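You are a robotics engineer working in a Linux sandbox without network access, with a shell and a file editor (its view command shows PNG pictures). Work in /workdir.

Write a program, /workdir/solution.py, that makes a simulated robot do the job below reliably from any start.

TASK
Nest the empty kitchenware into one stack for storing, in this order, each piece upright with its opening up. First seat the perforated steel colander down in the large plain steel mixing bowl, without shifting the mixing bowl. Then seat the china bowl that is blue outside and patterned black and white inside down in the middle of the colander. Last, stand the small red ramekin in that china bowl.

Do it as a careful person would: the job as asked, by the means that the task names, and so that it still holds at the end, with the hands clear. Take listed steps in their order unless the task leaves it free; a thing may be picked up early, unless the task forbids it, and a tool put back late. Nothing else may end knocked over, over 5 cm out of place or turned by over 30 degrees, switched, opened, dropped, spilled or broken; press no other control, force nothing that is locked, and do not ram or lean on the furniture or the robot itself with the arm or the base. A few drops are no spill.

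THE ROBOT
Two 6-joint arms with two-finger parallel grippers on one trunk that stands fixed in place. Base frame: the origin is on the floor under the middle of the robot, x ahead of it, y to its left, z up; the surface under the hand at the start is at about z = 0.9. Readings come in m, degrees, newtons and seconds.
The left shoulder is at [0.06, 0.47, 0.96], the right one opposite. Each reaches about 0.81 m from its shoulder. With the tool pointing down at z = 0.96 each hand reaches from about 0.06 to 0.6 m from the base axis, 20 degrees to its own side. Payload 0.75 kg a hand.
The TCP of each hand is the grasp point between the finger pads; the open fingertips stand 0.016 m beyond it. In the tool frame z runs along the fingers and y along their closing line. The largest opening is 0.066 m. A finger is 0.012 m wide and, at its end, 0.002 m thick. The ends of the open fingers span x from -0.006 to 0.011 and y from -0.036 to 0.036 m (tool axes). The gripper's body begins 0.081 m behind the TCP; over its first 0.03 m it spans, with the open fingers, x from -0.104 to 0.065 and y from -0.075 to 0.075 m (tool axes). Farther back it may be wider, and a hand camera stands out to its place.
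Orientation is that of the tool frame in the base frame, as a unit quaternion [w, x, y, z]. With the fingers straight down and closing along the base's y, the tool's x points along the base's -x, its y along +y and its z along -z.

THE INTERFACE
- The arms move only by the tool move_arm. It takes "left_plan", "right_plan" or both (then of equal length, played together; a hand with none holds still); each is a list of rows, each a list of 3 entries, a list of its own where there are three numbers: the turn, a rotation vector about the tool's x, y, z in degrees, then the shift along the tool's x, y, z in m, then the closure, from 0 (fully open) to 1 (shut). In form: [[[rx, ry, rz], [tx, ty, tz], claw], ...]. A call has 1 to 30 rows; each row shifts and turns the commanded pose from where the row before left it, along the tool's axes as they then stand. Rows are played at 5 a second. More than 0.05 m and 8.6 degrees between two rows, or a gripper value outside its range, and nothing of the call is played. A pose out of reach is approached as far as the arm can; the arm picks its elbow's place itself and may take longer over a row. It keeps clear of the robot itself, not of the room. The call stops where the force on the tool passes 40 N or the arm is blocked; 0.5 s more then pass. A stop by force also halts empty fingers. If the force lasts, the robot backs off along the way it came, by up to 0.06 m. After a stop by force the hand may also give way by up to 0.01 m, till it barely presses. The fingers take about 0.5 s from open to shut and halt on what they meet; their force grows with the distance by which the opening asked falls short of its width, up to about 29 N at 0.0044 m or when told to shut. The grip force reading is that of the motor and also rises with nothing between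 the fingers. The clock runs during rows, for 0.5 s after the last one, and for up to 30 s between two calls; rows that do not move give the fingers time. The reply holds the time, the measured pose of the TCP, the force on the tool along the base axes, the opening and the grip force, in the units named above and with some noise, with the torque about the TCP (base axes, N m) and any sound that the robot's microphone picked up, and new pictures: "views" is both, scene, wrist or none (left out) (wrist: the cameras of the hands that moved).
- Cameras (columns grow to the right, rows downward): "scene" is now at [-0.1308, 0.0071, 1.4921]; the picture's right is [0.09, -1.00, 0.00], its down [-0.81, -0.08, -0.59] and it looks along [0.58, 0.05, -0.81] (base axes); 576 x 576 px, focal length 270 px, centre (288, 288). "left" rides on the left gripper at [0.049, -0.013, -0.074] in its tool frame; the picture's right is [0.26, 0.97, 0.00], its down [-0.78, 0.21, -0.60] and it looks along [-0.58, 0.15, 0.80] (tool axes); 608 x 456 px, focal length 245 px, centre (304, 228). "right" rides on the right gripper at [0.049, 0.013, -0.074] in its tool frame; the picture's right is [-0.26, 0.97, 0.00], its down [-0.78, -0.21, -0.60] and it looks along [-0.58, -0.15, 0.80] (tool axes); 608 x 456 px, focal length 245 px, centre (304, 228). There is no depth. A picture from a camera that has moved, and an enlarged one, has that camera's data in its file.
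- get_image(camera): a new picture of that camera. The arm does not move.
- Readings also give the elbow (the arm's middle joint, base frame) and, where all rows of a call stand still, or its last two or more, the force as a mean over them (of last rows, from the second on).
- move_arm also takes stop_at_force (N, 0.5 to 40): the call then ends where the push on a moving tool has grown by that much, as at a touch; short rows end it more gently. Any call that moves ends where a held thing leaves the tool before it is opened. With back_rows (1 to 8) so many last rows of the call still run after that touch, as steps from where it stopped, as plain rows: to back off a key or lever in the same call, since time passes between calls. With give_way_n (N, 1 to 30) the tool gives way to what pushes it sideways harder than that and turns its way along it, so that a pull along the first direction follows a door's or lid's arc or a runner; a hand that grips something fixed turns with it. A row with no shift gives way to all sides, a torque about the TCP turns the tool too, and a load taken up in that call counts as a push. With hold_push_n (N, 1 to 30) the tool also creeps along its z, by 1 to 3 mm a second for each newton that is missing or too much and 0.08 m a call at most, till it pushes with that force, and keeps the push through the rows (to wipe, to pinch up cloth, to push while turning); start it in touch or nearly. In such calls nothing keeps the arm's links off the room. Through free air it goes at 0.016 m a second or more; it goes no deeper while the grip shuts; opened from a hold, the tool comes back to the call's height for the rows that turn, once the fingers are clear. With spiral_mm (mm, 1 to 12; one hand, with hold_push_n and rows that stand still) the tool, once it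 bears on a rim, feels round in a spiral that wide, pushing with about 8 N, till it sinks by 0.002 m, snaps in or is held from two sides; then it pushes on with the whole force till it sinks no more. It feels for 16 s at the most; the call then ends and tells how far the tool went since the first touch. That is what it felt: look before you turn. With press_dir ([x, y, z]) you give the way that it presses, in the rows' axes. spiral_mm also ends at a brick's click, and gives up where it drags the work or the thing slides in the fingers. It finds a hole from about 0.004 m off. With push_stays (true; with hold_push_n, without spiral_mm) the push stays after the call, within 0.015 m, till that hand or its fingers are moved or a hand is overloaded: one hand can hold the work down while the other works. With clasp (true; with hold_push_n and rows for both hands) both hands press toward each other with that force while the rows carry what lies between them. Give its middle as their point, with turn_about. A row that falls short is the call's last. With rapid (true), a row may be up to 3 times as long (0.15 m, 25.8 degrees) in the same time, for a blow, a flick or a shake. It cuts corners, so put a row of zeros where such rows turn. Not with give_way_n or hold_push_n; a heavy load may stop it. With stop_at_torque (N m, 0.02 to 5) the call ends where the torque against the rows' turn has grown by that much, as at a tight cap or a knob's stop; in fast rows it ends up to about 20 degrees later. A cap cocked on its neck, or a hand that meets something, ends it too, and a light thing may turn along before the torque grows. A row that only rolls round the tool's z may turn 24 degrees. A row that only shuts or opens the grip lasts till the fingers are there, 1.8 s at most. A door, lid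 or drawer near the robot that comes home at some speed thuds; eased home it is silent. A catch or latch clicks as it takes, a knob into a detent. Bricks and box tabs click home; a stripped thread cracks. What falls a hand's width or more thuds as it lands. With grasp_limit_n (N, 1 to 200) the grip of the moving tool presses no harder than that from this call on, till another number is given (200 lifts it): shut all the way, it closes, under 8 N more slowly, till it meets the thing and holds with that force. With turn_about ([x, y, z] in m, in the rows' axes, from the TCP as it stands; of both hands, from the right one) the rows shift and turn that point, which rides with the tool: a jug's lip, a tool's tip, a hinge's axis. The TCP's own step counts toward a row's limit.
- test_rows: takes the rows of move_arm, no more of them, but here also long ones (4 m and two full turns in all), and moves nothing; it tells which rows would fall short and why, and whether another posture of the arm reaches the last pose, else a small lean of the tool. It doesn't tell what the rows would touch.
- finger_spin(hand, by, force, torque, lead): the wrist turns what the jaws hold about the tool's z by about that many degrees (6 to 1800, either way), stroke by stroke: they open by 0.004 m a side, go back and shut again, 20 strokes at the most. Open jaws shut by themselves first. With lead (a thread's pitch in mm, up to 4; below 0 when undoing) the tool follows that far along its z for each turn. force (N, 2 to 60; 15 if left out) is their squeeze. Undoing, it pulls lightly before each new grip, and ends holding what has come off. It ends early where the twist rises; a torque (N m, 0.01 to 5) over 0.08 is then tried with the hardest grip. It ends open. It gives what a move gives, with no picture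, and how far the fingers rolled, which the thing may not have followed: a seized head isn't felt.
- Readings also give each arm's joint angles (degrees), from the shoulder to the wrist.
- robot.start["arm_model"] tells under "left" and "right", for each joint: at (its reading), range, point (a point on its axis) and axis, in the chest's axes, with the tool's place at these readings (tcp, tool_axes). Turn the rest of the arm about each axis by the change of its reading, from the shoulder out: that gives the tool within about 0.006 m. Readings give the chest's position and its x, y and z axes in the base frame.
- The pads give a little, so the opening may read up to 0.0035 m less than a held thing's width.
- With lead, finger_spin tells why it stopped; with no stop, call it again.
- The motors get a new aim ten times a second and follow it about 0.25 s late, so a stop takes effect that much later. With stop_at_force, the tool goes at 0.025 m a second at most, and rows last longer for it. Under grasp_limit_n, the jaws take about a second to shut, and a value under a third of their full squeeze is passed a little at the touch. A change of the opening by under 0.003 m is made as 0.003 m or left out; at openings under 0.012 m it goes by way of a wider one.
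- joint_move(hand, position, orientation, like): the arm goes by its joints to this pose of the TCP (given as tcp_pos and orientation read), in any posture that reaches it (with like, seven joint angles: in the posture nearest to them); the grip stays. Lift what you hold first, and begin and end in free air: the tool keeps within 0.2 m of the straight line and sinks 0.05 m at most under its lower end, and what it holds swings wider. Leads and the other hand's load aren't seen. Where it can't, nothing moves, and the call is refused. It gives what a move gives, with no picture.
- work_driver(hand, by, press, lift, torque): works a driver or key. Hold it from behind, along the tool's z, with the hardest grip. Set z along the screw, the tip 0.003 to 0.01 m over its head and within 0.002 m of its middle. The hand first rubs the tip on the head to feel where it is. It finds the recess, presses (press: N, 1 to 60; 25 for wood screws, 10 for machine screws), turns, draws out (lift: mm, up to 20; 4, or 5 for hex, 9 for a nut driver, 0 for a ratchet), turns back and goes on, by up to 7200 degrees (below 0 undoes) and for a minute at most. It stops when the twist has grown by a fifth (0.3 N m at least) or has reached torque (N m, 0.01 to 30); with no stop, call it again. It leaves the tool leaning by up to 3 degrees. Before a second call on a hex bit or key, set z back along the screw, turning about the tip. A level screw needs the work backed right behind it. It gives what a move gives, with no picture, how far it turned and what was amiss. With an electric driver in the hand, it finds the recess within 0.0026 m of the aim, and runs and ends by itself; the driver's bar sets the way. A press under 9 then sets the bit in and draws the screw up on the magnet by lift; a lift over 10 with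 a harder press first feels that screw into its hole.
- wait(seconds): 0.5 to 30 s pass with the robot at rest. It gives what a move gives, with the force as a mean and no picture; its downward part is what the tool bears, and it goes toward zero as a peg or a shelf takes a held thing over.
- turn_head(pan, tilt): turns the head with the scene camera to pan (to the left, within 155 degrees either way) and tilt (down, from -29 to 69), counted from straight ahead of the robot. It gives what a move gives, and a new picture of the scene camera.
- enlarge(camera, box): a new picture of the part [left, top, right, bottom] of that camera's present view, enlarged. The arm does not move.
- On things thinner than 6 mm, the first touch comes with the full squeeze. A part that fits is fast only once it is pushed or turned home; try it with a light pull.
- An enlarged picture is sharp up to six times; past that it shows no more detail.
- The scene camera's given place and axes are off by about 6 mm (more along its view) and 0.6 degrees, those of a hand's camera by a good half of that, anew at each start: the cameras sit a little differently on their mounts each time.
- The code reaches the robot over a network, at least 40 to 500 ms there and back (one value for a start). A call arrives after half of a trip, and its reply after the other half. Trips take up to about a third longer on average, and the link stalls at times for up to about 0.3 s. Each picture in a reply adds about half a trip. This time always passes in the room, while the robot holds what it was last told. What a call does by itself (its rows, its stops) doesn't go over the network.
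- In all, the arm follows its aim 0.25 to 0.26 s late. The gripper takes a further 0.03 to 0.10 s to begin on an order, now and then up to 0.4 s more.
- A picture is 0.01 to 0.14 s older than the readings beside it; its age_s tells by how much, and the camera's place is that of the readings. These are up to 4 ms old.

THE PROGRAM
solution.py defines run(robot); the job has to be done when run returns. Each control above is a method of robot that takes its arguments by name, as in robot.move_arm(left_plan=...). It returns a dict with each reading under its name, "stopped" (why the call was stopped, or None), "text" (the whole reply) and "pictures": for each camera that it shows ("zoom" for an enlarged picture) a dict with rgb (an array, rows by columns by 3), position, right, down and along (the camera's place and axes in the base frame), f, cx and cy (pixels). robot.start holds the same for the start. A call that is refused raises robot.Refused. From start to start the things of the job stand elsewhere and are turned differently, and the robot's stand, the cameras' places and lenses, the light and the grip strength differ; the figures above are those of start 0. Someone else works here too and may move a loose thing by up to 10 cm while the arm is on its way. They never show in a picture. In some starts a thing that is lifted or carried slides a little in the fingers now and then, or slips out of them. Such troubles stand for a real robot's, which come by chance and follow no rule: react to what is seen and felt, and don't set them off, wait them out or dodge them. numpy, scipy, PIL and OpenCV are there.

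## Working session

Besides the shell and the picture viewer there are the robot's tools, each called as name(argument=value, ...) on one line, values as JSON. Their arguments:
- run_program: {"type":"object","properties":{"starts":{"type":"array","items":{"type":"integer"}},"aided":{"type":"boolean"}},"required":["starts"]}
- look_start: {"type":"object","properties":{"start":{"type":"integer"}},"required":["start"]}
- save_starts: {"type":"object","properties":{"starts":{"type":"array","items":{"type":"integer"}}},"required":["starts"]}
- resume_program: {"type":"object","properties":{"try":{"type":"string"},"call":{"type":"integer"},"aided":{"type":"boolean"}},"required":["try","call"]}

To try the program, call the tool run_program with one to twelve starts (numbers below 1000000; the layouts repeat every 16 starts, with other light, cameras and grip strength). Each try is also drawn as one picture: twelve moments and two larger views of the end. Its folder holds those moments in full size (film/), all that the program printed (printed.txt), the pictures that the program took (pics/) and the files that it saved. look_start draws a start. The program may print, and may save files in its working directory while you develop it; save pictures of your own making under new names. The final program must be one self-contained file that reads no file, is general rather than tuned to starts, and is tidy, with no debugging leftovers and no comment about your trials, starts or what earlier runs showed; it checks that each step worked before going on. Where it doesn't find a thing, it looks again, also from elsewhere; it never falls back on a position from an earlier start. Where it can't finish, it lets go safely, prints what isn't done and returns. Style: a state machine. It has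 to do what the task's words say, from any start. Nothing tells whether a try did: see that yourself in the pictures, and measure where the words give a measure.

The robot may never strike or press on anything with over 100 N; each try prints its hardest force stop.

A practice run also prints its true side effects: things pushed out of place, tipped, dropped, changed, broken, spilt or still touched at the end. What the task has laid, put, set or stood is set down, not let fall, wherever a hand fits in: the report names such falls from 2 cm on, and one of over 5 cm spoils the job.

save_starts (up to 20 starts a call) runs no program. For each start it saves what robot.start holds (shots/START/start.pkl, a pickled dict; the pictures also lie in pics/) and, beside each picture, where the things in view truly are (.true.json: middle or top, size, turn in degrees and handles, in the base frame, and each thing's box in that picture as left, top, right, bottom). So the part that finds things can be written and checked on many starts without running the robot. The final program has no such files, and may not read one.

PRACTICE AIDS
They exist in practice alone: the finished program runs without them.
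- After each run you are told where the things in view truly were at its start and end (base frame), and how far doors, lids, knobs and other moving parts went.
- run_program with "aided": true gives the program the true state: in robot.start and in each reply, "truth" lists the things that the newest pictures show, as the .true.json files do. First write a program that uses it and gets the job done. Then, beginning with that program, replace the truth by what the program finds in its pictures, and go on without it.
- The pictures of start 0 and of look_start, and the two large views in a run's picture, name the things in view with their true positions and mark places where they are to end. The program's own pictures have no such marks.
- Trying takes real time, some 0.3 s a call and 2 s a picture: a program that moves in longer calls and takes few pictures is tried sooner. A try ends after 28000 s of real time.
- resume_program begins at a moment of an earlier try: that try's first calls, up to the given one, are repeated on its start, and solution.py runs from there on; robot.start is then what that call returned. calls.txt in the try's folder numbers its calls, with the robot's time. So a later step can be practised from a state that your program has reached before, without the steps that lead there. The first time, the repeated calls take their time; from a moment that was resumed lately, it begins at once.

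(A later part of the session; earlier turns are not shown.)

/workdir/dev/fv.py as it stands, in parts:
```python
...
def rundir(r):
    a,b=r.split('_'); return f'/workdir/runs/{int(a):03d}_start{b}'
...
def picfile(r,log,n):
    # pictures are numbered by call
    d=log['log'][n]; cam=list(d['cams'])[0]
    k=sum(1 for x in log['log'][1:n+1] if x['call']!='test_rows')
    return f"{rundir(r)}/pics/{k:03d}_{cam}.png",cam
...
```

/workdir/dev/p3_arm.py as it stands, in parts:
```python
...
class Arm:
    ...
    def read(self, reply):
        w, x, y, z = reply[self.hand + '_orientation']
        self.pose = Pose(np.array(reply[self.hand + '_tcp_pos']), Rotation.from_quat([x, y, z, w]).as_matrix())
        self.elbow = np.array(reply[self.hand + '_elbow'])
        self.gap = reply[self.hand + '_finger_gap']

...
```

```bash
cd /workdir/dev && cat p5_job.py dev_tail.py fv.py
```

```text
# ---------------------------------------------------------------- the scene camera

HEAD_POSES = ((0, 48), (-25, 48), (25, 48))
STEEL_SUPPORT, CHINA_SUPPORT = 0.33, 0.5


def convincing(ware, fit):
    return fit.support > (CHINA_SUPPORT if ware.colour else STEEL_SUPPORT)


Sighting = namedtuple('Sighting', 'rim handles score')


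class Head:
    """The scene camera, levelled on the rims that stand on the counter."""

    def __init__(self, robot, arms):
        self.robot, self.arms = robot, arms
        self.askew = np.eye(3)
        self.scale = {ware: 1.0 for ware in ORDER}      # true distance over the one that a rim's size tells
        self.whole = None

    def view(self, picture):
        view = View(picture, self.askew)
        for arm in self.arms:
            arm.hide_in(view)
        return view

    def face(self, pan, tilt):
        self.whole = self.view(self.robot.turn_head(pan=pan, tilt=tilt)['pictures']['scene'])
        return self.whole

    def zoom(self, point, radius):
        rows, columns = self.whole.free.shape
        pixels = self.whole.pixel(point + radius * spokes(UP, round_angles(16)))
        low, high = pixels.min(0), pixels.max(0)
        half = np.clip((high - low).max() / 2, 48, min(rows, columns) / 2)
        middle = np.clip((low + high) / 2, half, [columns - half, rows - half])
        corners = [int(round(value)) for value in np.r_[middle - half, middle + half]]
        return self.view(self.robot.enlarge(camera='scene', box=corners)['pictures']['zoom'])

    def fit(self, view, ware, guess, shift, tilt):
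        scale = self.scale[ware]
        fit = fit_rim(view, ware, Rim(view.eye + (guess.centre - view.eye) / scale, guess.axis), shift, tilt)
        return Fit(Rim(view.eye + (fit.rim.centre - view.eye) * scale, fit.rim.axis), fit.support)

    def measure(self, ware, guess, shift, tilt):
        return self.fit(self.zoom(guess.centre, ware.extent + 0.01 + 2 * shift), ware, guess, shift, tilt)

    def examine(self, ware, place):
        """What a close look at a place shows of this piece standing on the counter, or None."""
        view = self.zoom(place, ware.extent + 0.035)
        fit = fit_rim(view, ware, Rim(place, UP), 0.016, 2.0)
        size = (view.eye[2] - COUNTER_Z - ware.height) / (view.eye[2] - fit.rim.centre[2])
        if not convincing(ware, fit) or abs(size - 1) > 0.06 or degrees_between(fit.rim.axis, UP) > 7:
            return None
        handles = None
        if ware.colour:
            if colour_match(view, ware, fit.rim.centre[None], fit.rim.axis)[0] < 0.2:
                return None
        else:
            handles, strength = find_handles(view, COLANDER, fit.rim)
            if (strength > 0.2) != bool(ware.handle):
                return None
        return Sighting(fit.rim, handles if ware.handle else None, fit.support)

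    def search(self, ware, known):
        """Look the counter over for a piece, apart from the places of the known ones."""
        for pan, tilt in HEAD_POSES:
            view = self.face(pan, tilt)
            for place in likely_places(view, ware, COUNTER_Z + ware.height, WORK_AREA, 5):
                if all(level_distance(place, rim.centre) > other.radius for other, rim in known):
                    sighting = self.examine(ware, place)
                    if sighting:
                        return sighting
        return None

    def level(self, rims):
        """Take the camera's tilt from rims that stand on the counter; gives them as seen after that."""
        righting = swing(unit(sum(rim.axis for rim in rims)), UP)
        axes, eye = self.whole.axes, self.whole.eye
        self.askew = axes @ righting.T @ np.linalg.inv(axes) @ self.askew
        self.whole.axes = axes @ righting.T
        return [Rim(eye + righting @ (rim.centre - eye), UP) for rim in rims]

    def set_on_counter(self, ware, rim):
        """The rim at its known height; this also tells how its size in pictures misleads."""
        eye = self.whole.eye
        centre = self.whole.at_height(rim.centre, COUNTER_Z + ware.height)
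        self.scale[ware] = np.linalg.norm(centre - eye) / np.linalg.norm(rim.centre - eye)
        return Rim(centre, UP)


# ---------------------------------------------------------------- the job

MAX_ATTEMPTS = 6


class Job:
    """The state machine. Each state is a method that returns the next state."""

    def __init__(self, robot):
        self.robot = robot
        self.arms = [Arm(robot, hand) for hand in ('left', 'right')]
        self.head = Head(robot, self.arms)
        self.stack = []             # what is nested so far, from the mixing bowl up
        self.loose = {}             # rims of the pieces on the counter
        self.handles = None
        self.attempts = 0
        self.arm = self.pinch = self.grip = self.read_grip = None
        self.problem = None

    @property
    def ware(self):
        return ORDER[len(self.stack)]

    def others(self):
        return self.stack + [Standing(*item) for item in self.loose.items() if item[0] is not self.ware]

    def run(self):
        state = self.survey
        while state:
            try:
                state = state()
            except Halted as halt:
                state = self.setback(f'a move was stopped: {halt}')

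    def setback(self, problem):
        print(f'{self.ware.name}: {problem}')
        self.problem = problem
        return self.give_up

    def survey(self):
        for arm in self.arms:
            arm.park()
        seen = []
        for ware in ORDER[:3]:
            sighting = self.head.search(ware, seen)
            if not sighting:
                return self.setback(f'the {ware.name} is not to be seen')
            seen.append(Standing(ware, sighting.rim))
        for (ware, _), rim in zip(seen, self.head.level([rim for _, rim in seen])):
            self.loose[ware] = self.head.set_on_counter(ware, rim)
        self.stack = [Standing(MIXING_BOWL, self.loose.pop(MIXING_BOWL))]
        return self.locate

    def locate(self):
        self.attempts += 1
        if self.attempts > MAX_ATTEMPTS:
            return self.give_up
        for arm in self.arms:
            arm.park()
        sighting = self.head.search(self.ware, self.stack)
        if not sighting:
            return self.setback('it is not to be seen')
        self.loose[self.ware] = self.head.set_on_counter(self.ware, sighting.rim)
        self.handles = sighting.handles
        return self.approach

    def approach(self):
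        ware, rim = self.ware, self.loose[self.ware]
        pinches = [plan_pinch(arm, ware, rim, self.handles, self.others()) for arm in self.arms]
        pinches = [pinch for pinch in pinches if pinch]
        if not pinches:
            return self.setback('no hand reaches it')
        self.pinch = min(pinches, key=lambda pinch: pinch.cost)
        self.arm = arm = self.pinch.arm
        hover = backed(self.pinch_pose(rim), ware.pinch_depth + HOVER)
        safe_z = max(other.centre[2] for _, other in self.stack) + 0.1
        entry = arm.drawn_in(backed(hover, max(0.03, (safe_z - hover.p[2]) / -hover.R[2, 2])))
        arm.travel([entry, hover], 0.03, APPROACH_GAP)
        return self.close_in

    def pinch_pose(self, rim):
        return chained(rim_frame(rim, self.pinch.outward), self.pinch.grip)

    def close_in(self):
        ware, arm = self.ware, self.arm
        expected = self.loose[ware]
        fit = fit_rim(arm.look(), ware, expected, 0.014, 3.5)
        if not convincing(ware, fit) or np.linalg.norm(fit.rim.centre - expected.centre) > 0.04:
            print(f'{ware.name}: it is not where it was')
            arm.travel([arm.drawn_in(backed(arm.aim, 0.08))])
            return self.locate
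        goal = self.pinch_pose(fit.rim)
        arm.learn_lag()
        arm.arrive([backed(goal, ware.pinch_depth + 0.015), goal], 0.012)
        self.held = fit.rim
        return self.grasp

    def grasp(self):
        arm = self.arm
        arm.move([], opening=0.0, pause=5)
        if arm.gap < 0.0007:
            return self.setback('the fingers met nothing')
        self.grip = nominal_grip(arm, self.ware)
        self.feel()
        self.read_grip = self.grip
        return self.lift

    def grip_on(self, rim):
        pose = self.arm.pose
        return chained(inverse(rim_frame(rim, pose.p - rim.centre)), pose)

    def held_frame(self, grip):
        return chained(self.arm.pose, inverse(grip))

    def feel(self):
        """Measure with the hand camera how the piece sits in the fingers."""
        fit = fit_rim(self.arm.look(), self.ware, rim_of(self.held_frame(self.grip)), 0.006, 5.0)
        if convincing(self.ware, fit):
            self.grip = self.grip_on(fit.rim)
        return convincing(self.ware, fit)

    def watch(self, shift):
        """Measure with the scene camera where the held piece truly is."""
        fit = self.head.measure(self.ware, rim_of(self.held_frame(self.read_grip)), shift, 4.0)
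        if convincing(self.ware, fit):
            self.read_grip = self.grip_on(fit.rim)
        return convincing(self.ware, fit)

    def lift(self):
        ware, arm = self.ware, self.arm
        start = self.held_frame(self.grip)
        side = bearing(start.R[:, 0])
        outward = start.p - arm.shoulder
        top = start.p - max(0, np.hypot(*outward[:2]) - 0.55) * heading(bearing(outward))
        top[2] = carry_height(ware, self.stack)
        frames = [carried_frame(arm, self.grip, start.p + 0.04 * UP, side, 0.0),
                  carried_frame(arm, self.grip, top, side, 0.0)]
        arm.travel([chained(frame, self.grip) for frame in frames], 0.014)
        self.feel()
        self.read_grip = self.grip
        if not self.watch(0.014):
            return self.setback('it is not in the hand')
        return self.carry

    def carry(self):
        arm = self.arm
        seating = plan_seating(arm, self.ware, self.grip, self.read_grip, self.stack)
        over = self.stack[-1].rim.centre.copy()
        over[2] = carry_height(self.ware, self.stack)
        arm.travel(swing_over(arm, self.read_grip, self.held_frame(self.read_grip), over, seating.side), 0.022)
        return self.lower

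    def lower(self):
        ware, arm = self.ware, self.arm
        self.feel()
        for height in (0.065, 0.025, 0.0):
            if not self.watch(0.01):
                return self.setback('it is not in the hand')
            seating = plan_seating(arm, ware, self.grip, self.read_grip, self.stack)
            frame = carried_frame(arm, self.read_grip, seating.frame.p + height * UP, seating.side, seating.tip)
            goal = chained(frame, self.read_grip)
            if height < 0.06:
                arm.learn_lag()
            if height:
                arm.move([goal], 0.012, pause=1)
            else:
                arm.arrive([goal], 0.006)
        return self.release

    def release(self):
        arm = self.arm
        arm.move([], opening=RELEASE_GAP, pause=5)
        start = arm.pose
        arm.travel([backed(start, 0.045)], 0.008)
        clear = backed(start, 0.045)
        arm.travel([arm.drawn_in(Pose(clear.p + (1.12 - clear.p[2]) * UP, clear.R))], 0.02)
        return self.inspect

    def inspect(self):
        ware, taker = self.ware, self.stack[-1]
        self.arm.park()
        seat = Rim(foot_of(*taker) + (ware.seat + ware.height) * taker.rim.axis, taker.rim.axis)
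        fit = self.head.measure(ware, seat, 0.008, 4.0)
        self.loose.pop(ware)
        self.stack.append(Standing(ware, fit.rim))
        self.attempts = 0
        return self.locate if len(self.stack) < len(ORDER) else None

    def give_up(self):
        print('Not done:', ', '.join(ware.name for ware in ORDER[max(1, len(self.stack)):]))
        return None


def run(robot):
    Job(robot).run()


# ======== development wrapper (not part of the final program) ========
import pickle as _pk, time as _time, traceback as _tb, sys as _sys
np.set_printoptions(precision=1, suppress=True, linewidth=200)
_NAMES = {'mixing bowl': 'steel mixing bowl', 'colander': 'colander', 'china bowl': 'serving bowl', 'ramekin': 'ramekin'}
_S = dict(truth={}, log=[], fits=[], clock=0, n=0, job=None, pic=None)

class _Spy:
    def __init__(s, robot):
        s._r = robot; s.start = robot.start; s.Refused = robot.Refused
        s._note('start', {}, robot.start)
    def _note(s, name, kw, r):
        if r.get('pictures'):
            _S['pic'] = _S['n']
            _S['truth'] = {t['name']: t for t in r.get('truth') or []}
        _S['clock'] = r.get('clock', _S['clock'])
        d = {k: v for k, v in r.items() if k != 'pictures'}
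        d.update(call=name, kw=kw, n=_S['n'], cams={c: {k: v for k, v in p.items() if k != 'rgb'} for c, p in (r.get('pictures') or {}).items()})
        _S['log'].append(d)
    def __getattr__(s, name):
        def f(**kw):
            r = getattr(s._r, name)(**kw)
            _S['n'] += 1
            s._note(name, kw, r)
            if name == 'move_arm':
                h = 'left' if 'left_plan' in kw else 'right'
                arm = [a for a in _S['job'].arms if a.hand == h][0]
                snd = [l for l in r['text'].split('\n') if 'sound' in l.lower() or 'thud' in l.lower()]
                print(f"   #{_S['n']} {h[0]} t={r['clock']} p={np.array(r[h+'_tcp_pos'])*1000} lag={(np.array(r[h+'_tcp_pos'])-arm.aim.p)*1000} F={np.linalg.norm(r[h+'_force']):.0f} gap={r[h+'_finger_gap']*1000:.1f}/{r[h+'_grasp_force']} over={arm.overreach(arm.aim)*1000:.0f}", r['stopped'] or '', *snd)
            return r
        return f

def _true(ware):
    t = _S['truth'].get(_NAMES[ware.name])
    return t

_fit_rim = fit_rim
def fit_rim(view, ware, guess, shift, tilt, **kw):
    f = _fit_rim(view, ware, guess, shift, tilt, **kw)
    t = _true(ware)
    mid = f.rim.centre - ware.height / 2 * f.rim.axis
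    err = f"err={(mid - t['centre']) * 1000} true={np.array(t['centre'])*1000} tilt {t['tilt']}" if t else f'at {mid*1000}'
    print(f"   #{_S['n']} fit {ware.name[:6]} {'hand' if view.rgb.shape[1] != view.rgb.shape[0] and view.focal < 250 else 'scene'} s={f.support:.2f} move={(f.rim.centre - guess.centre) * 1000} axis={np.degrees(f.rim.axis[:2])} {err}")
    _S['fits'].append(dict(n=_S['pic'], ware=ware.name, guess=tuple(guess), shift=shift, tilt=tilt, rim=tuple(f.rim), support=f.support, eye=view.eye, axes=view.axes, f=view.focal, middle=view.middle, free=np.packbits(view.free > .5), truth=t))
    return f

def _wrap(name, fmt):
    g = globals()[name]
    def w(*a, **k):
        r = g(*a, **k)
        s = fmt(r, *a)
        if s: print('     ', name, s)
        return r
    globals()[name] = w
def _g(g): return f"[r {g.p[0]*1000:.1f} tipdepth {-(g.p+TIP*g.R[:,2])[2]*1000:.1f} lean {np.degrees(np.arcsin(-g.R[:2,2]))}]"
_wrap('find_handles', lambda r, *a: f'{np.degrees(r[0]):.0f} {r[1]:.2f}')
_wrap('colour_match', lambda r, *a: f'{r[0]:.2f}' if len(r) == 1 else '')
_wrap('plan_pinch', lambda r, *a: f'{r.arm.hand} {np.degrees(bearing(r.outward)):.0f} {_g(r.grip)} cost {r.cost}' if r else '')
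_wrap('plan_seating', lambda r, arm, ware, grip, rg, stack: f'tip {r.tip} cost {r.cost*1000:.1f} foot {(foot_of(ware, rim_of(r.frame)) - foot_of(*stack[-1]) - ware.seat * stack[-1].rim.axis)*1000} grip {_g(grip)} read {_g(rg)}')

def _state(name):
    g = getattr(Job, name)
    def w(self, *a, **k):
        print(f'== {name} {ORDER[min(3, len(self.stack))].name} t={_S["clock"]}')
        return g(self, *a, **k)
    setattr(Job, name, w)
for _n in 'survey locate approach close_in grasp lift carry lower release inspect give_up recover retreat finish scout check_stack'.split():
    if hasattr(Job, _n): _state(_n)

def run(robot):
    spy = _Spy(robot)
    out = _sys.stdout
    with open('dev.txt', 'w') as fh:
        _sys.stdout = fh
        try:
            _S['job'] = Job(spy)
            _S['job'].run()
            spy.get_image(camera='scene')
            for w in ORDER:
                t = _true(w)
                if t: print('END', w.name, t['centre'], 'tilt', t['tilt'], t['foot_top_z'])
        except Exception:
            print(_tb.format_exc()); print(_tb.format_exc()[-600:], file=out)
        finally:
            _sys.stdout = out
            _pk.dump(dict(log=_S['log'], fits=_S['fits']), open('log.pkl', 'wb'))
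    print(''.join(l for l in open('dev.txt') if l[0] not in ' =')[-900:])
"""fv.py RUN_START cols scale n1 n2 ...: overlays of the fits made at these calls"""
from tools import *
import glob, core
from core import *
WN={w.name:w for w in ORDER}
def rundir(r):
    a,b=r.split('_'); return f'/workdir/runs/{int(a):03d}_start{b}'
def getlog(r): return pickle.load(open(rundir(r)+'/log.pkl','rb'))
def picfile(r,log,n):
    # pictures are numbered by call
    d=log['log'][n]; cam=list(d['cams'])[0]
    k=sum(1 for x in log['log'][1:n+1] if x['call']!='test_rows')
    return f"{rundir(r)}/pics/{k:03d}_{cam}.png",cam
def view_of(r,log,f):
    fn,cam=picfile(r,log,f['n'])
    pic=dict(log['log'][f['n']]['cams'][cam]); pic['rgb']=np.asarray(Image.open(fn).convert('RGB'))
    v=View(pic); v.axes=f['axes']; v.eye=f['eye']
    v.free=np.unpackbits(f['free'])[:v.free.size].reshape(v.free.shape).astype(np.float32)
    return v
def over(v,w,rim,s=1,col=(0,255,0),im=None):
    if im is None:
        im=(255*(v.rgb/255)**.6).astype(np.uint8).copy()
        e=cv2.morphologyEx(v.free,cv2.MORPH_GRADIENT,np.ones((2,2)))>0; im[e]=(255,0,255)
        im=cv2.resize(im,None,fx=s,fy=s,interpolation=cv2.INTER_CUBIC)
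    o=Outline.of_rims(v,w,rim.centre[None],rim.axis[None],120)
    draw(im,o.pixels[0][o.seen[0]]+.5,col,s); return im
if __name__=='__main__':
    ims=[]; s=float(sys.argv[2])
    for a in sys.argv[3:]:
        r,ns=a.split(':'); log=getlog(r)
        for n in ns.split(','):
            fs=[f for f in log['fits'] if f['n']==int(n)]
            v=view_of(r,log,fs[0]); im=None
            for f,col in zip(fs,[(0,255,0),(255,255,0),(0,255,255),(255,0,0)]*3): im=over(v,WN[f['ware']],Rim(*f['rim']),s,col,im)
            ims.append(im)
    mont(ims,'/workdir/pics/a.png',int(sys.argv[1]))
```

```bash
cd /workdir/runs/005_start0 && ls . pics film | head -120 && cat dev.txt | cut -c1-260
```

```text
.:
calls.txt
dev.txt
film
film.png
log.pkl
pics
printed.txt
solution.py

film:
00_0s.png
01_3s.png
02_6s.png
03_20s.png
04_31s.png
05_42s.png
06_61s.png
07_75s.png
08_83s.png
09_95s.png
10_106s.png
11_110s.png

pics:
000_left.json
000_left.png
000_right.json
000_right.png
000_scene.json
000_scene.png
001_scene.json
001_scene.png
002_zoom.json
002_zoom.png
003_scene.json
003_scene.png
004_zoom.json
004_zoom.png
005_scene.json
005_scene.png
006_zoom.json
006_zoom.png
007_scene.json
007_scene.png
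008_zoom.json
008_zoom.png
010_left.json
010_left.png
015_left.json
015_left.png
018_left.json
018_left.png
019_zoom.json
019_zoom.png
021_left.json
021_left.png
022_zoom.json
022_zoom.png
025_zoom.json
025_zoom.png
027_zoom.json
027_zoom.png
036_zoom.json
036_zoom.png
037_scene.json
037_scene.png
038_zoom.json
038_zoom.png
040_right.json
040_right.png
045_right.json
045_right.png
048_right.json
048_right.png
049_zoom.json
049_zoom.png
051_right.json
051_right.png
052_zoom.json
052_zoom.png
055_zoom.json
055_zoom.png
057_zoom.json
057_zoom.png
066_zoom.json
066_zoom.png
067_scene.json
067_scene.png
068_zoom.json
068_zoom.png
070_right.json
070_right.png
075_right.json
075_right.png
078_right.json
078_right.png
079_zoom.json
079_zoom.png
081_right.json
081_right.png
082_zoom.json
082_zoom.png
085_zoom.json
085_zoom.png
087_zoom.json
087_zoom.png
095_zoom.json
095_zoom.png
096_scene.json
096_scene.png
== survey mixing bowl t=0.0
   #2 fit mixing scene s=0.63 move=[-13.4  -1.5  15.7] axis=[ 0.1 -1.1] err=[-13.5  14.7  16.2] true=[400.  50. 962.] tilt 0
      find_handles 170 0.12
   #4 fit coland scene s=0.58 move=[-17.5 -14.8  14.1] axis=[-0.3 -1. ] err=[-7.2 16.2 14.6] true=[410. 330. 962.] tilt 0
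      find_handles 90 0.68
   #6 fit china  scene s=0.96 move=[-8.   2.4  7.3] axis=[-0.3 -1.2] err=[-7.8 16.2  7.8] true=[ 400. -253.  937.] tilt 0
      colour_match 0.94
== locate colander t=4.8
   #8 fit coland scene s=0.57 move=[-9.3 -8.9  6.5] axis=[-0.1  0.2] err=[-9.2  5.9  7. ] true=[410. 330. 962.] tilt 0
      find_handles 90 0.69
== approach colander t=6.4
      plan_pinch left 160 [r 110.9 tipdepth 27.6 lean [14. -0.]] cost 0
   #9 l t=10.6 p=[ 287.5  385.  1083. ] lag=[ 0.  -0.5 -0.8] F=13 gap=46.0/0.2 over=-222 
== close_in colander t=10.6
   #10 fit coland hand s=0.61 move=[  9.5  -9.  -12.5] axis=[-2.8 -0.3] err=[ 10.6   2.1 -11.9] true=[410. 330. 962.] tilt 0
   #11 l t=13.3 p=[ 315.2  370.5 1000.5] lag=[ 1.  -0.6  4.2] F=9 gap=46.0/0.0 over=-281 
   #12 l t=14.4 p=[314.6 370.8 995.2] lag=[ 1.3 -0.3  3.8] F=7 gap=46.0/0.0 over=-285 
== grasp colander t=14.4
   #13 l t=16.2 p=[314.7 371.5 994.6] lag=[1.4 0.4 3.2] F=6 gap=3.0/28.7 over=-285 
   #14 fit coland hand s=0.28 move=[-0.5 -5.7  3.1] axis=[-2.3 -1.1] err=[ 7.9  1.7 -9.5] true=[412. 327. 963.] tilt 1
== lift colander t=16.2
   #15 l t=20.0 p=[ 310.8  371.6 1165.4] lag=[-3.   0.2 -2.5] F=20 gap=3.2/29.1 over=-135 
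   #16 fit coland hand s=0.30 move=[ 2.6 -1.3 -3.1] axis=[ 0.8 -2.1] err=[ 10.8   5.5 -15.2] true=[ 406.  329. 1126.] tilt 4
   #17 fit coland scene s=0.78 move=[1.3 8.8 9.2] axis=[ 3.5 -0.1] err=[-0.8  8.8  1.6] true=[ 406.  329. 1126.] tilt 4
== carry colander t=20.0
      plan_seating tip 3 cost 4.7 foot [0.  0.  4.1] grip [r 110.9 tipdepth 27.6 lean [14. -0.]] read [r 108.2 tipdepth 42.0 lean [16.8  0.1]]
   #18 l t=23.6 p=[ 329.   141.3 1146.8] lag=[-2.   1.4 -6.5] F=23 gap=3.2/28.9 over=-62 
== lower colander t=23.6
   #19 fit coland hand s=0.28 move=[-2.2 -3.3  2. ] axis=[-1.1 -1.8] err=[ 7.1 -2.8 -8.9] true=[ 384.   52. 1110.] tilt 2
   #20 fit coland scene s=0.73 move=[-4.1 -1.4 -1.8] axis=[ 0.2 -1.8] err=[2.4 4.9 1.4] true=[ 384.   52. 1110.] tilt 2
      plan_seating tip 3 cost 4.7 foot [0.  0.  4.1] grip [r 110.9 tipdepth 27.6 lean [14. -0.]] read [r 106.7 tipdepth 40.7 lean [17.   0.7]]
   #21 l t=26.4 p=[ 334.7  134.5 1080.7] lag=[-0.7 -0.1 -0.4] F=6 gap=3.2/29.2 over=-97 
   #22 fit coland scene s=0.68 move=[ 2.9 -1.8 -4.1] axis=[ 1.6 -3.5] err=[ 5.9  4.1 -2.4] true=[ 391.   48. 1041.] tilt 4
      plan_seating tip 3 cost 4.7 foot [0.  0.  4.1] grip [r 110.9 tipdepth 27.6 lean [14. -0.]] read [r 110.1 tipdepth 37.0 lean [17.2  0.1]]
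   #23 l t=28.3 p=[ 333.6  136.1 1040.8] lag=[-0.4 -1.1 -4.5] F=8 gap=3.2/28.8 over=-121 
   #24 fit coland scene s=0.66 move=[-0.2 -0.8 -1.7] axis=[ 2.  -4.4] err=[ 5.5  4.2 -3.7] true=[ 389.   49. 1000.] tilt 5
      plan_seating tip 3 cost 4.7 foot [0.  0.  4.1] grip [r 110.9 tipdepth 27.6 lean [14. -0.]] read [r 110.6 tipdepth 36.0 lean [17.5 -0.2]]
   #25 l t=30.3 p=[ 335.8  137.9 1018.8] lag=[ 2.4 -0.7 -6.7] F=15 gap=3.0/29.2 over=-135 
   #26 l t=31.5 p=[ 335.   138.2 1017.9] lag=[ 4.4  0.1 -9.8] F=17 gap=3.0/29.6 over=-135 
== release colander t=31.5
   #27 l t=34.1 p=[ 335.   138.  1017.9] lag=[ 4.4 -0.1 -9.8] F=2 gap=13.7/0.0 over=-135 
   #28 l t=36.0 p=[ 328.1  145.1 1043.4] lag=[  0.2  -0.6 -18.3] F=9 gap=14.1/0.0 over=-117 
   #29 l t=37.6 p=[ 328.   145.7 1116.3] lag=[ 0.1  0.  -3.7] F=17 gap=14.1/0.1 over=-79 
== inspect colander t=37.6
   #30 l t=40.3 p=[ 305.9  467.1 1155. ] lag=[ 5.9 -3.  -4.9] F=7 gap=14.1/0.1 over=-128 
   #31 fit coland scene s=0.76 move=[-8.5  6.5 10.1] axis=[ 3.2 -1.6] err=[-13.5   4.8  12.2] true=[394.  59. 974.] tilt 3
== locate china bowl t=40.3
   #33 fit china  scene s=0.97 move=[-9.5  2.5 10.4] axis=[-0.2 -0.1] err=[-9.4  5.6 10.9] true=[ 400. -253.  937.] tilt 0
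      colour_match 0.94
== approach china bowl t=41.6
      plan_pinch right -147 [r 89.6 tipdepth 25.5 lean [16. -0.]] cost 0
   #34 r t=45.8 p=[ 308.8 -312.1 1036.7] lag=[-0.  -0.9  3.6] F=7 gap=46.0/0.1 over=-237 
== close_in china bowl t=45.8
   #35 fit china  hand s=0.98 move=[-3.7 -3.9  2.3] axis=[ 1.5 -1.1] err=[-3.9 -2.7  2.8] true=[ 400. -253.  937.] tilt 0
   #36 r t=48.1 p=[ 321.8 -306.3  967.3] lag=[ 0.4 -2.8  2.6] F=8 gap=46.0/0.1 over=-271 
   #37 r t=49.3 p=[ 320.6 -303.9  965.5] lag=[-0.4 -2.3 -0.2] F=6 gap=46.0/0.1 over=-269 
== grasp china bowl t=49.3
   #38 r t=51.2 p=[ 321.8 -304.7  965.7] lag=[ 0.8 -3.1  0. ] F=7 gap=8.9/29.1 over=-269 
   #39 fit china  hand s=0.44 move=[ 2.5 -0.5 -1.1] axis=[-0.2 -1.3] err=[ 1.7 -5.2 -1.5] true=[ 399. -252.  938.] tilt 0
== lift china bowl t=51.2
   #40 r t=55.0 p=[ 319.4 -305.7 1131.9] lag=[-2.6 -0.9 -5.2] F=19 gap=8.4/29.0 over=-146 
   #41 fit china  hand s=0.28 move=[0.6 1.8 1.4] axis=[3.9 0.9] err=[-0.5 -6.   4.8] true=[ 394. -251. 1100.] tilt 4
   #42 fit china  scene s=0.94 move=[-3.8 11.3  1.9] axis=[0.6 3.8] err=[-12.9   6.7  12.4] true=[ 394. -251. 1100.] tilt 4
== carry china bowl t=55.0
      plan_seating tip 8 cost 7.5 foot [ 0.  -0.   5.9] grip [r 89.6 tipdepth 25.5 lean [16. -0.]] read [r 92.6 tipdepth 30.7 lean [18.   0.5]]
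   #43 r t=59.2 p=[ 344.4  -16.3 1117. ] lag=[  1.3  -0.3 -13.1] F=38 gap=8.6/29.2 over=-3 
== lower china bowl t=59.2
   #44 fit china  hand s=0.22 move=[-0.8  2.1  0.9] axis=[3.7 1.9] err=[ 1.9 -9.6  3.2] true=[ 395.   64. 1089.] tilt 1
   #45 fit china  scene s=0.91 move=[-0.6  7.  -0.6] axis=[0.4 1.3] err=[-13.5   3.9  11.4] true=[ 395.   64. 1089.] tilt 1
      plan_seating tip 8 cost 7.5 foot [ 0.  -0.   5.9] grip [r 89.6 tipdepth 25.5 lean [16. -0.]] read [r 98.3 tipdepth 31.1 lean [18.5 -0.3]]
   #46 r t=61.4 p=[ 340.8  -11.8 1072.7] lag=[  1.6  -1.4 -11.1] F=20 gap=8.6/29.1 over=-3 
   #47 fit china  scene s=0.88 move=[-1.9 -0.2  1. ] axis=[3.8 7.5] err=[-14.7   4.   12.6] true=[ 392.   63. 1034.] tilt 8
      plan_seating tip 8 cost 7.5 foot [ 0.  -0.   5.9] grip [r 89.6 tipdepth 25.5 lean [16. -0.]] read [r 96.9 tipdepth 32.2 lean [18.6 -0.6]]
   #48 r t=63.2 p=[ 339.9   -8.4 1036.3] lag=[  1.6  -0.3 -19.1] F=23 gap=8.6/29.2 over=-14 
   #49 fit china  scene s=0.87 move=[-4.5 -2.2  2.8] axis=[4.7 8. ] err=[-19.2   2.   16.8] true=[392.  65. 994.] tilt 10
      plan_seating tip 8 cost 7.5 foot [ 0.  -0.   5.9] grip [r 89.6 tipdepth 25.5 lean [16. -0.]] read [r 92.5 tipdepth 32.9 lean [17.7 -1.5]]
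   #50 r t=65.2 p=[ 341.6   -6.8 1023.8] lag=[ 1.2 -1.3 -9.2] F=15 gap=8.4/29.0 over=-19 
   #51 r t=66.4 p=[ 342.2   -6.8 1019.7] lag=[ 1.3 -2.3 -8.3] F=26 gap=8.4/29.1 over=-20 
== release china bowl t=66.4
   #52 r t=68.1 p=[ 341.9   -5.6 1019.5] lag=[ 1.  -1.1 -8.5] F=11 gap=14.4/0.5 over=-20 
   #53 r t=70.1 p=[ 336.4  -11.4 1058.7] lag=[-0.6 -1.  -5.3] F=33 gap=14.3/0.1 over=-5 
   #54 r t=71.8 p=[ 323.1  -32.  1096.8] lag=[  2.6   5.8 -23.2] F=12 gap=14.3/0.1 over=-0 
== inspect china bowl t=71.8
   #55 r t=75.0 p=[ 302.  -467.8 1156.1] lag=[ 2.   2.1 -3.8] F=9 gap=14.3/0.0 over=-129 
   #56 fit china  scene s=0.99 move=[ 5.6  9.4 -8.1] axis=[-0.7 -0.2] err=[-10.4   4.8  10.2] true=[396.  67. 971.] tilt 1
== locate ramekin t=75.0
   #58 fit rameki scene s=0.89 move=[-8.1  6.1  7.5] axis=[0.3 0.2] err=[-5.2  5.   7.5] true=[ 607. -244.  923.] tilt 0
      colour_match 1.00
== approach ramekin t=76.2
      plan_pinch right -158 [r 42.7 tipdepth 19.9 lean [ 7. -0.]] cost 6
   #59 r t=80.7 p=[ 565.1 -260.6 1005.1] lag=[ 0.1  0.9 -1.4] F=5 gap=46.4/0.0 over=-18 
== close_in ramekin t=80.7
   #60 fit rameki hand s=0.99 move=[-5.7 -1.8  4.7] axis=[ 2.7 -1.1] err=[-2.   0.5  4.7] true=[ 607. -244.  923.] tilt 0
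   #61 r t=82.8 p=[ 566.5 -262.1  951.5] lag=[ 0.1 -1.   1.9] F=9 gap=46.4/0.0 over=-32 
   #62 r t=84.0 p=[ 567.6 -261.8  947.8] lag=[ 1.2 -2.6  1.5] F=10 gap=46.4/0.1 over=-32 
== grasp ramekin t=84.0
   #63 r t=85.9 p=[ 566.9 -260.9  945.3] lag=[ 0.5 -1.7 -1. ] F=19 gap=4.9/29.0 over=-32 
   #64 fit rameki hand s=0.90 move=[-1.   5.   2.1] axis=[ 0.8 -1.2] err=[ 0.8 -1.4  5.1] true=[ 604. -238.  924.] tilt 2
== lift ramekin t=85.9
   #65 r t=89.6 p=[ 534.4 -276.3 1085.6] lag=[  5.6   0.9 -24.3] F=15 gap=4.9/29.1 over=-0 
   #66 fit rameki hand s=0.89 move=[ 0.1  0.2 -0.4] axis=[0.8 0.1] err=[0.4 0.2 4.4] true=[ 572. -255. 1064.] tilt 2
   #67 fit rameki scene s=0.85 move=[-4.4  5.5  2.2] axis=[-0.5  0.8] err=[-12.9   8.8  12.2] true=[ 572. -255. 1064.] tilt 2
== carry ramekin t=89.6
      plan_seating tip -6 cost 14.7 foot [-2.  -3.5  8.9] grip [r 43.9 tipdepth 22.3 lean [ 5.1 -0.5]] read [r 43.3 tipdepth 24.1 lean [ 4.4 -0. ]]
   #68 r t=94.5 p=[ 379.2   39.6 1083.5] lag=[ 1.7 -2.  -9.7] F=5 gap=4.9/29.3 over=-1 
== lower ramekin t=94.5
   #69 fit rameki hand s=0.84 move=[ 0.4 -0.6 -0.2] axis=[-11.3 -18.5] err=[ 0.9 -4.3  1.2] true=[ 408.   80. 1083.] tilt 24
   #70 fit rameki scene s=0.78 move=[-3.1  5.3  1.5] axis=[-15.1 -20.4] err=[-14.8   4.1  11.9] true=[ 408.   80. 1082.] tilt 24
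      plan_seating tip -8 cost 22.2 foot [-3.2 -5.1 13. ] grip [r 43.6 tipdepth 22.0 lean [4.9 0.1]] read [r 47.4 tipdepth 21.9 lean [1.1 1.4]]
   #71 r t=97.0 p=[ 366.    24.5 1039.9] lag=[-0.3 -1.  -6.9] F=4 gap=4.9/28.9 over=-2 
   #72 fit rameki scene s=0.72 move=[-2.2 -1.8 -2.1] axis=[ -5. -19.] err=[-15.3   7.3  11.3] true=[ 397.   60. 1029.] tilt 13
      plan_seating tip -13 cost 45.3 foot [-4.2 -6.8 25.5] grip [r 43.6 tipdepth 22.0 lean [4.9 0.1]] read [r 44.5 tipdepth 17.2 lean [-3.1 -5. ]]
   #73 r t=98.9 p=[ 364.1   20.2 1020.5] lag=[ -0.3  -2.6 -10.3] F=37 gap=4.9/29.1 over=2 
   #74 fit rameki scene s=0.76 move=[ 0.  -0.9  1.7] axis=[ -5.8 -13.8] err=[-16.2   8.5  10.9] true=[ 398.   52. 1008.] tilt 10
      plan_seating tip -13 cost 45.3 foot [-4.2 -6.8 25.5] grip [r 43.6 tipdepth 22.0 lean [4.9 0.1]] read [r 44.2 tipdepth 18.9 lean [-3.2 -8. ]]
   #75 r t=101.0 p=[365.2  21.8 999.2] lag=[  0.9  -2.6 -10.5] F=37 gap=4.9/29.0 over=5 
== release ramekin t=101.0
   #76 r t=102.6 p=[ 365.5   22.6 1001.8] lag=[ 1.2 -1.8 -7.9] F=23 gap=14.1/0.1 over=5 
   #77 r t=104.3 p=[ 359.3   18.3 1027.9] lag=[  3.1  -2.  -17.9] F=22 gap=13.9/0.0 over=17 
   #78 r t=106.5 p=[ 326.   -34.2 1088.8] lag=[  5.    3.7 -31.2] F=32 gap=13.9/0.0 over=-1 
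== inspect ramekin t=106.5
   #79 r t=109.6 p=[ 304.  -472.3 1139.7] lag=[  4.   -2.4 -20.2] F=6 gap=13.9/0.1 over=-129 
   #80 fit rameki scene s=0.98 move=[-0.   0.9 -2.1] axis=[-0.8  0.7] err=[-7.1  4.8  6.8] true=[396.  68. 963.] tilt 1
END mixing bowl [0.395, 0.062, 0.962] tilt 0 [0.9, 1.025]
END colander [0.395, 0.062, 0.974] tilt 1 [0.91, 1.039]
END china bowl [0.396, 0.067, 0.971] tilt 1 [0.933, 1.01]
END ramekin [0.396, 0.068, 0.963] tilt 1 [0.939, 0.987]
```

```bash
cd /workdir/runs/005_start0 && head -40 calls.txt | cut -c1-150; cat /workdir/dev/tools.py /workdir/dev/mont.py
```

```text
1 1.1 s turn_head
2 1.8 s enlarge
3 3.0 s turn_head
4 3.6 s enlarge
5 4.8 s turn_head
6 5.2 s enlarge
7 6.4 s turn_head
8 7.0 s enlarge
9 10.6 s move_arm
10 10.6 s get_image
11 13.3 s move_arm
12 14.4 s move_arm
13 16.2 s move_arm
14 16.2 s get_image
15 20.0 s move_arm
16 20.0 s get_image
17 20.2 s enlarge
18 23.6 s move_arm
19 23.6 s get_image
20 23.9 s enlarge
21 26.4 s move_arm
22 26.5 s enlarge
23 28.3 s move_arm
24 28.3 s enlarge
25 30.3 s move_arm
26 31.5 s move_arm
27 34.1 s move_arm
28 36.0 s move_arm
29 37.6 s move_arm
30 40.3 s move_arm
31 40.4 s enlarge
32 41.6 s turn_head
33 42.0 s enlarge
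34 45.8 s move_arm
35 45.9 s get_image
36 48.1 s move_arm
37 49.3 s move_arm
38 51.2 s move_arm
39 51.3 s get_image
40 55.0 s move_arm
import pickle, json, numpy as np, cv2
from scipy.spatial.transform import Rotation as Rot
from PIL import Image
import sys; sys.path.insert(0,'/workdir/dev')
from mont import mont
np.set_printoptions(precision=4, suppress=True, linewidth=160)
def proj(pic,P):
    d=np.asarray(P)-pic['position']; z=d@pic['along']
    return np.stack([pic['cx']+pic['f']*(d@pic['right'])/z, pic['cy']+pic['f']*(d@pic['down'])/z],-1)
def ray(pic,uv):
    uv=np.asarray(uv,float)
    return pic['along']+((uv[...,0:1]-pic['cx'])*pic['right']+(uv[...,1:2]-pic['cy'])*pic['down'])/pic['f']
def onplane(pic,uv,z):
    r=ray(pic,uv); return pic['position']+r*((z-pic['position'][2])/r[...,2:3])
def rect(pic,c,half,res):
    n=int(2*half/res); a=(np.arange(n)-n/2+.5)*res
    X,Y=np.meshgrid(-a,-a,indexing='ij')
    uv=proj(pic,np.stack([c[0]+X,c[1]+Y,np.full_like(X,c[2])],-1)).astype(np.float32)-0.5
    return cv2.remap(pic['rgb'],uv[...,0],uv[...,1],cv2.INTER_LINEAR)
def circ(c,r,n=180):
    t=np.linspace(0,2*np.pi,n,endpoint=False)
    return np.asarray(c)+r*np.stack([np.cos(t),np.sin(t),0*t],-1)
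def draw(im,uv,col,s=1):
    for p in uv:
        if np.isfinite(p).all() and abs(p).max()<1e4: cv2.circle(im,(int((p[0]*s-.5)*16),int((p[1]*s-.5)*16)),8,col,-1,cv2.LINE_AA,4)
def moved(pic,x):
    R=Rot.from_rotvec(x[3:6]).as_matrix(); p=dict(pic)
    p['position']=pic['position']+x[:3]
    for k in('right','down','along'): p[k]=R@pic[k]
    return p
import sys
from PIL import Image
import numpy as np
def mont(files, out, cols=2, gamma=1.0, scale=1.0):
    ims=[Image.open(f).convert('RGB') if isinstance(f,str) else Image.fromarray(f) for f in files]
    if scale!=1: ims=[i.resize((int(i.width*scale),int(i.height*scale)),Image.LANCZOS) for i in ims]
    w=max(i.width for i in ims); h=max(i.height for i in ims)
    rows=(len(ims)+cols-1)//cols
    W=Image.new('RGB',(w*cols,h*rows))
    for k,i in enumerate(ims): W.paste(i,((k%cols)*w,(k//cols)*h))
    a=(255*(np.asarray(W)/255.)**gamma).astype(np.uint8)
    Image.fromarray(a).save(out)
if __name__=='__main__':
    mont(sys.argv[5:],sys.argv[1],int(sys.argv[2]),float(sys.argv[3]),float(sys.argv[4]))
```

```bash
cd /workdir/dev && python3 - <<'E'
import re
s=open('fv.py').read()
a=s.index('def picfile'); b=s.index('def view_of')
s=s[:a]+'''def picfile(r,log,n):
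    d=log['log'][n]; cam=list(d['cams'])[0]
    k=sum(len(x['cams']) for x in log['log'][1:n])
    files=sorted(f for f in glob.glob(rundir(r)+'/pics/*.png') if '/000_' not in f)
    assert files[k].endswith(cam+'.png'),(files[k],cam)
    return files[k],cam
'''+s[b:]
open('fv.py','w').write(s)
E
python3 fv.py 2 1.3 5_0:10,14,16,19
```

```text
(no output)
```

View /workdir/pics/a.png

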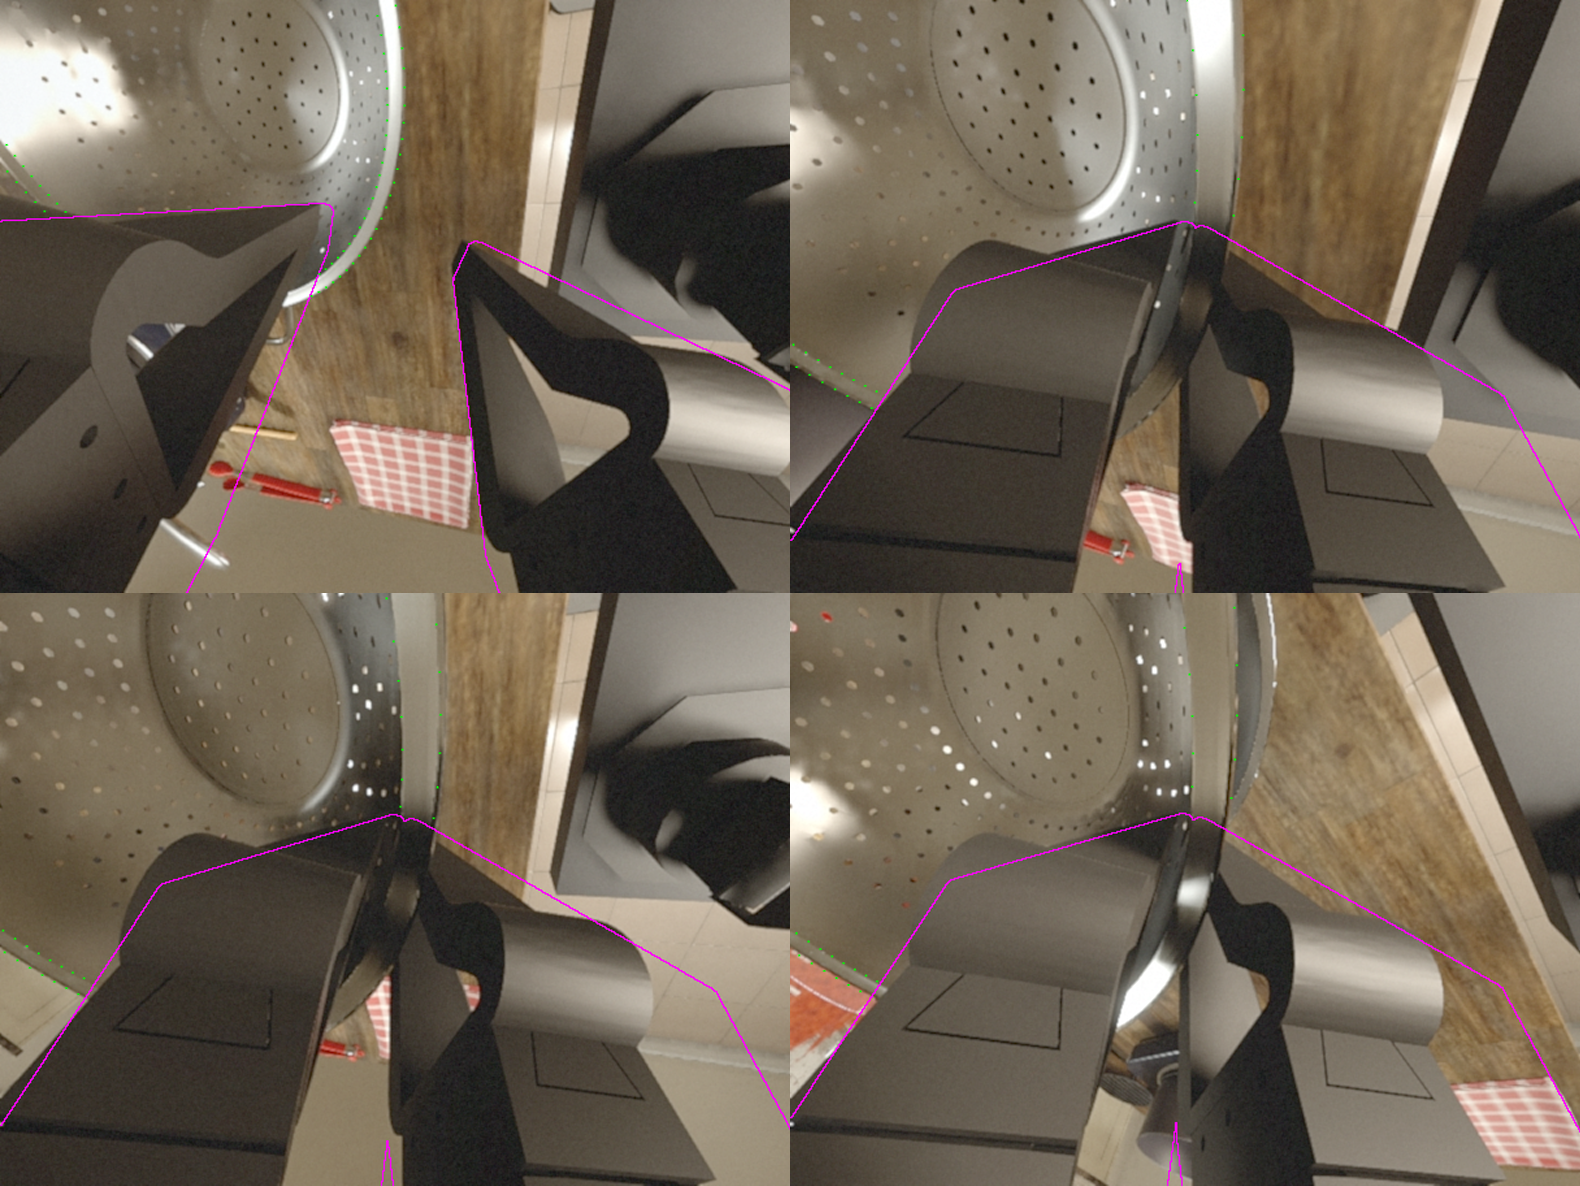

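```bash
cd /workdir/dev && python3 fv.py 2 1.4 5_0:8,20,24,31
```

```text
(no output)
```

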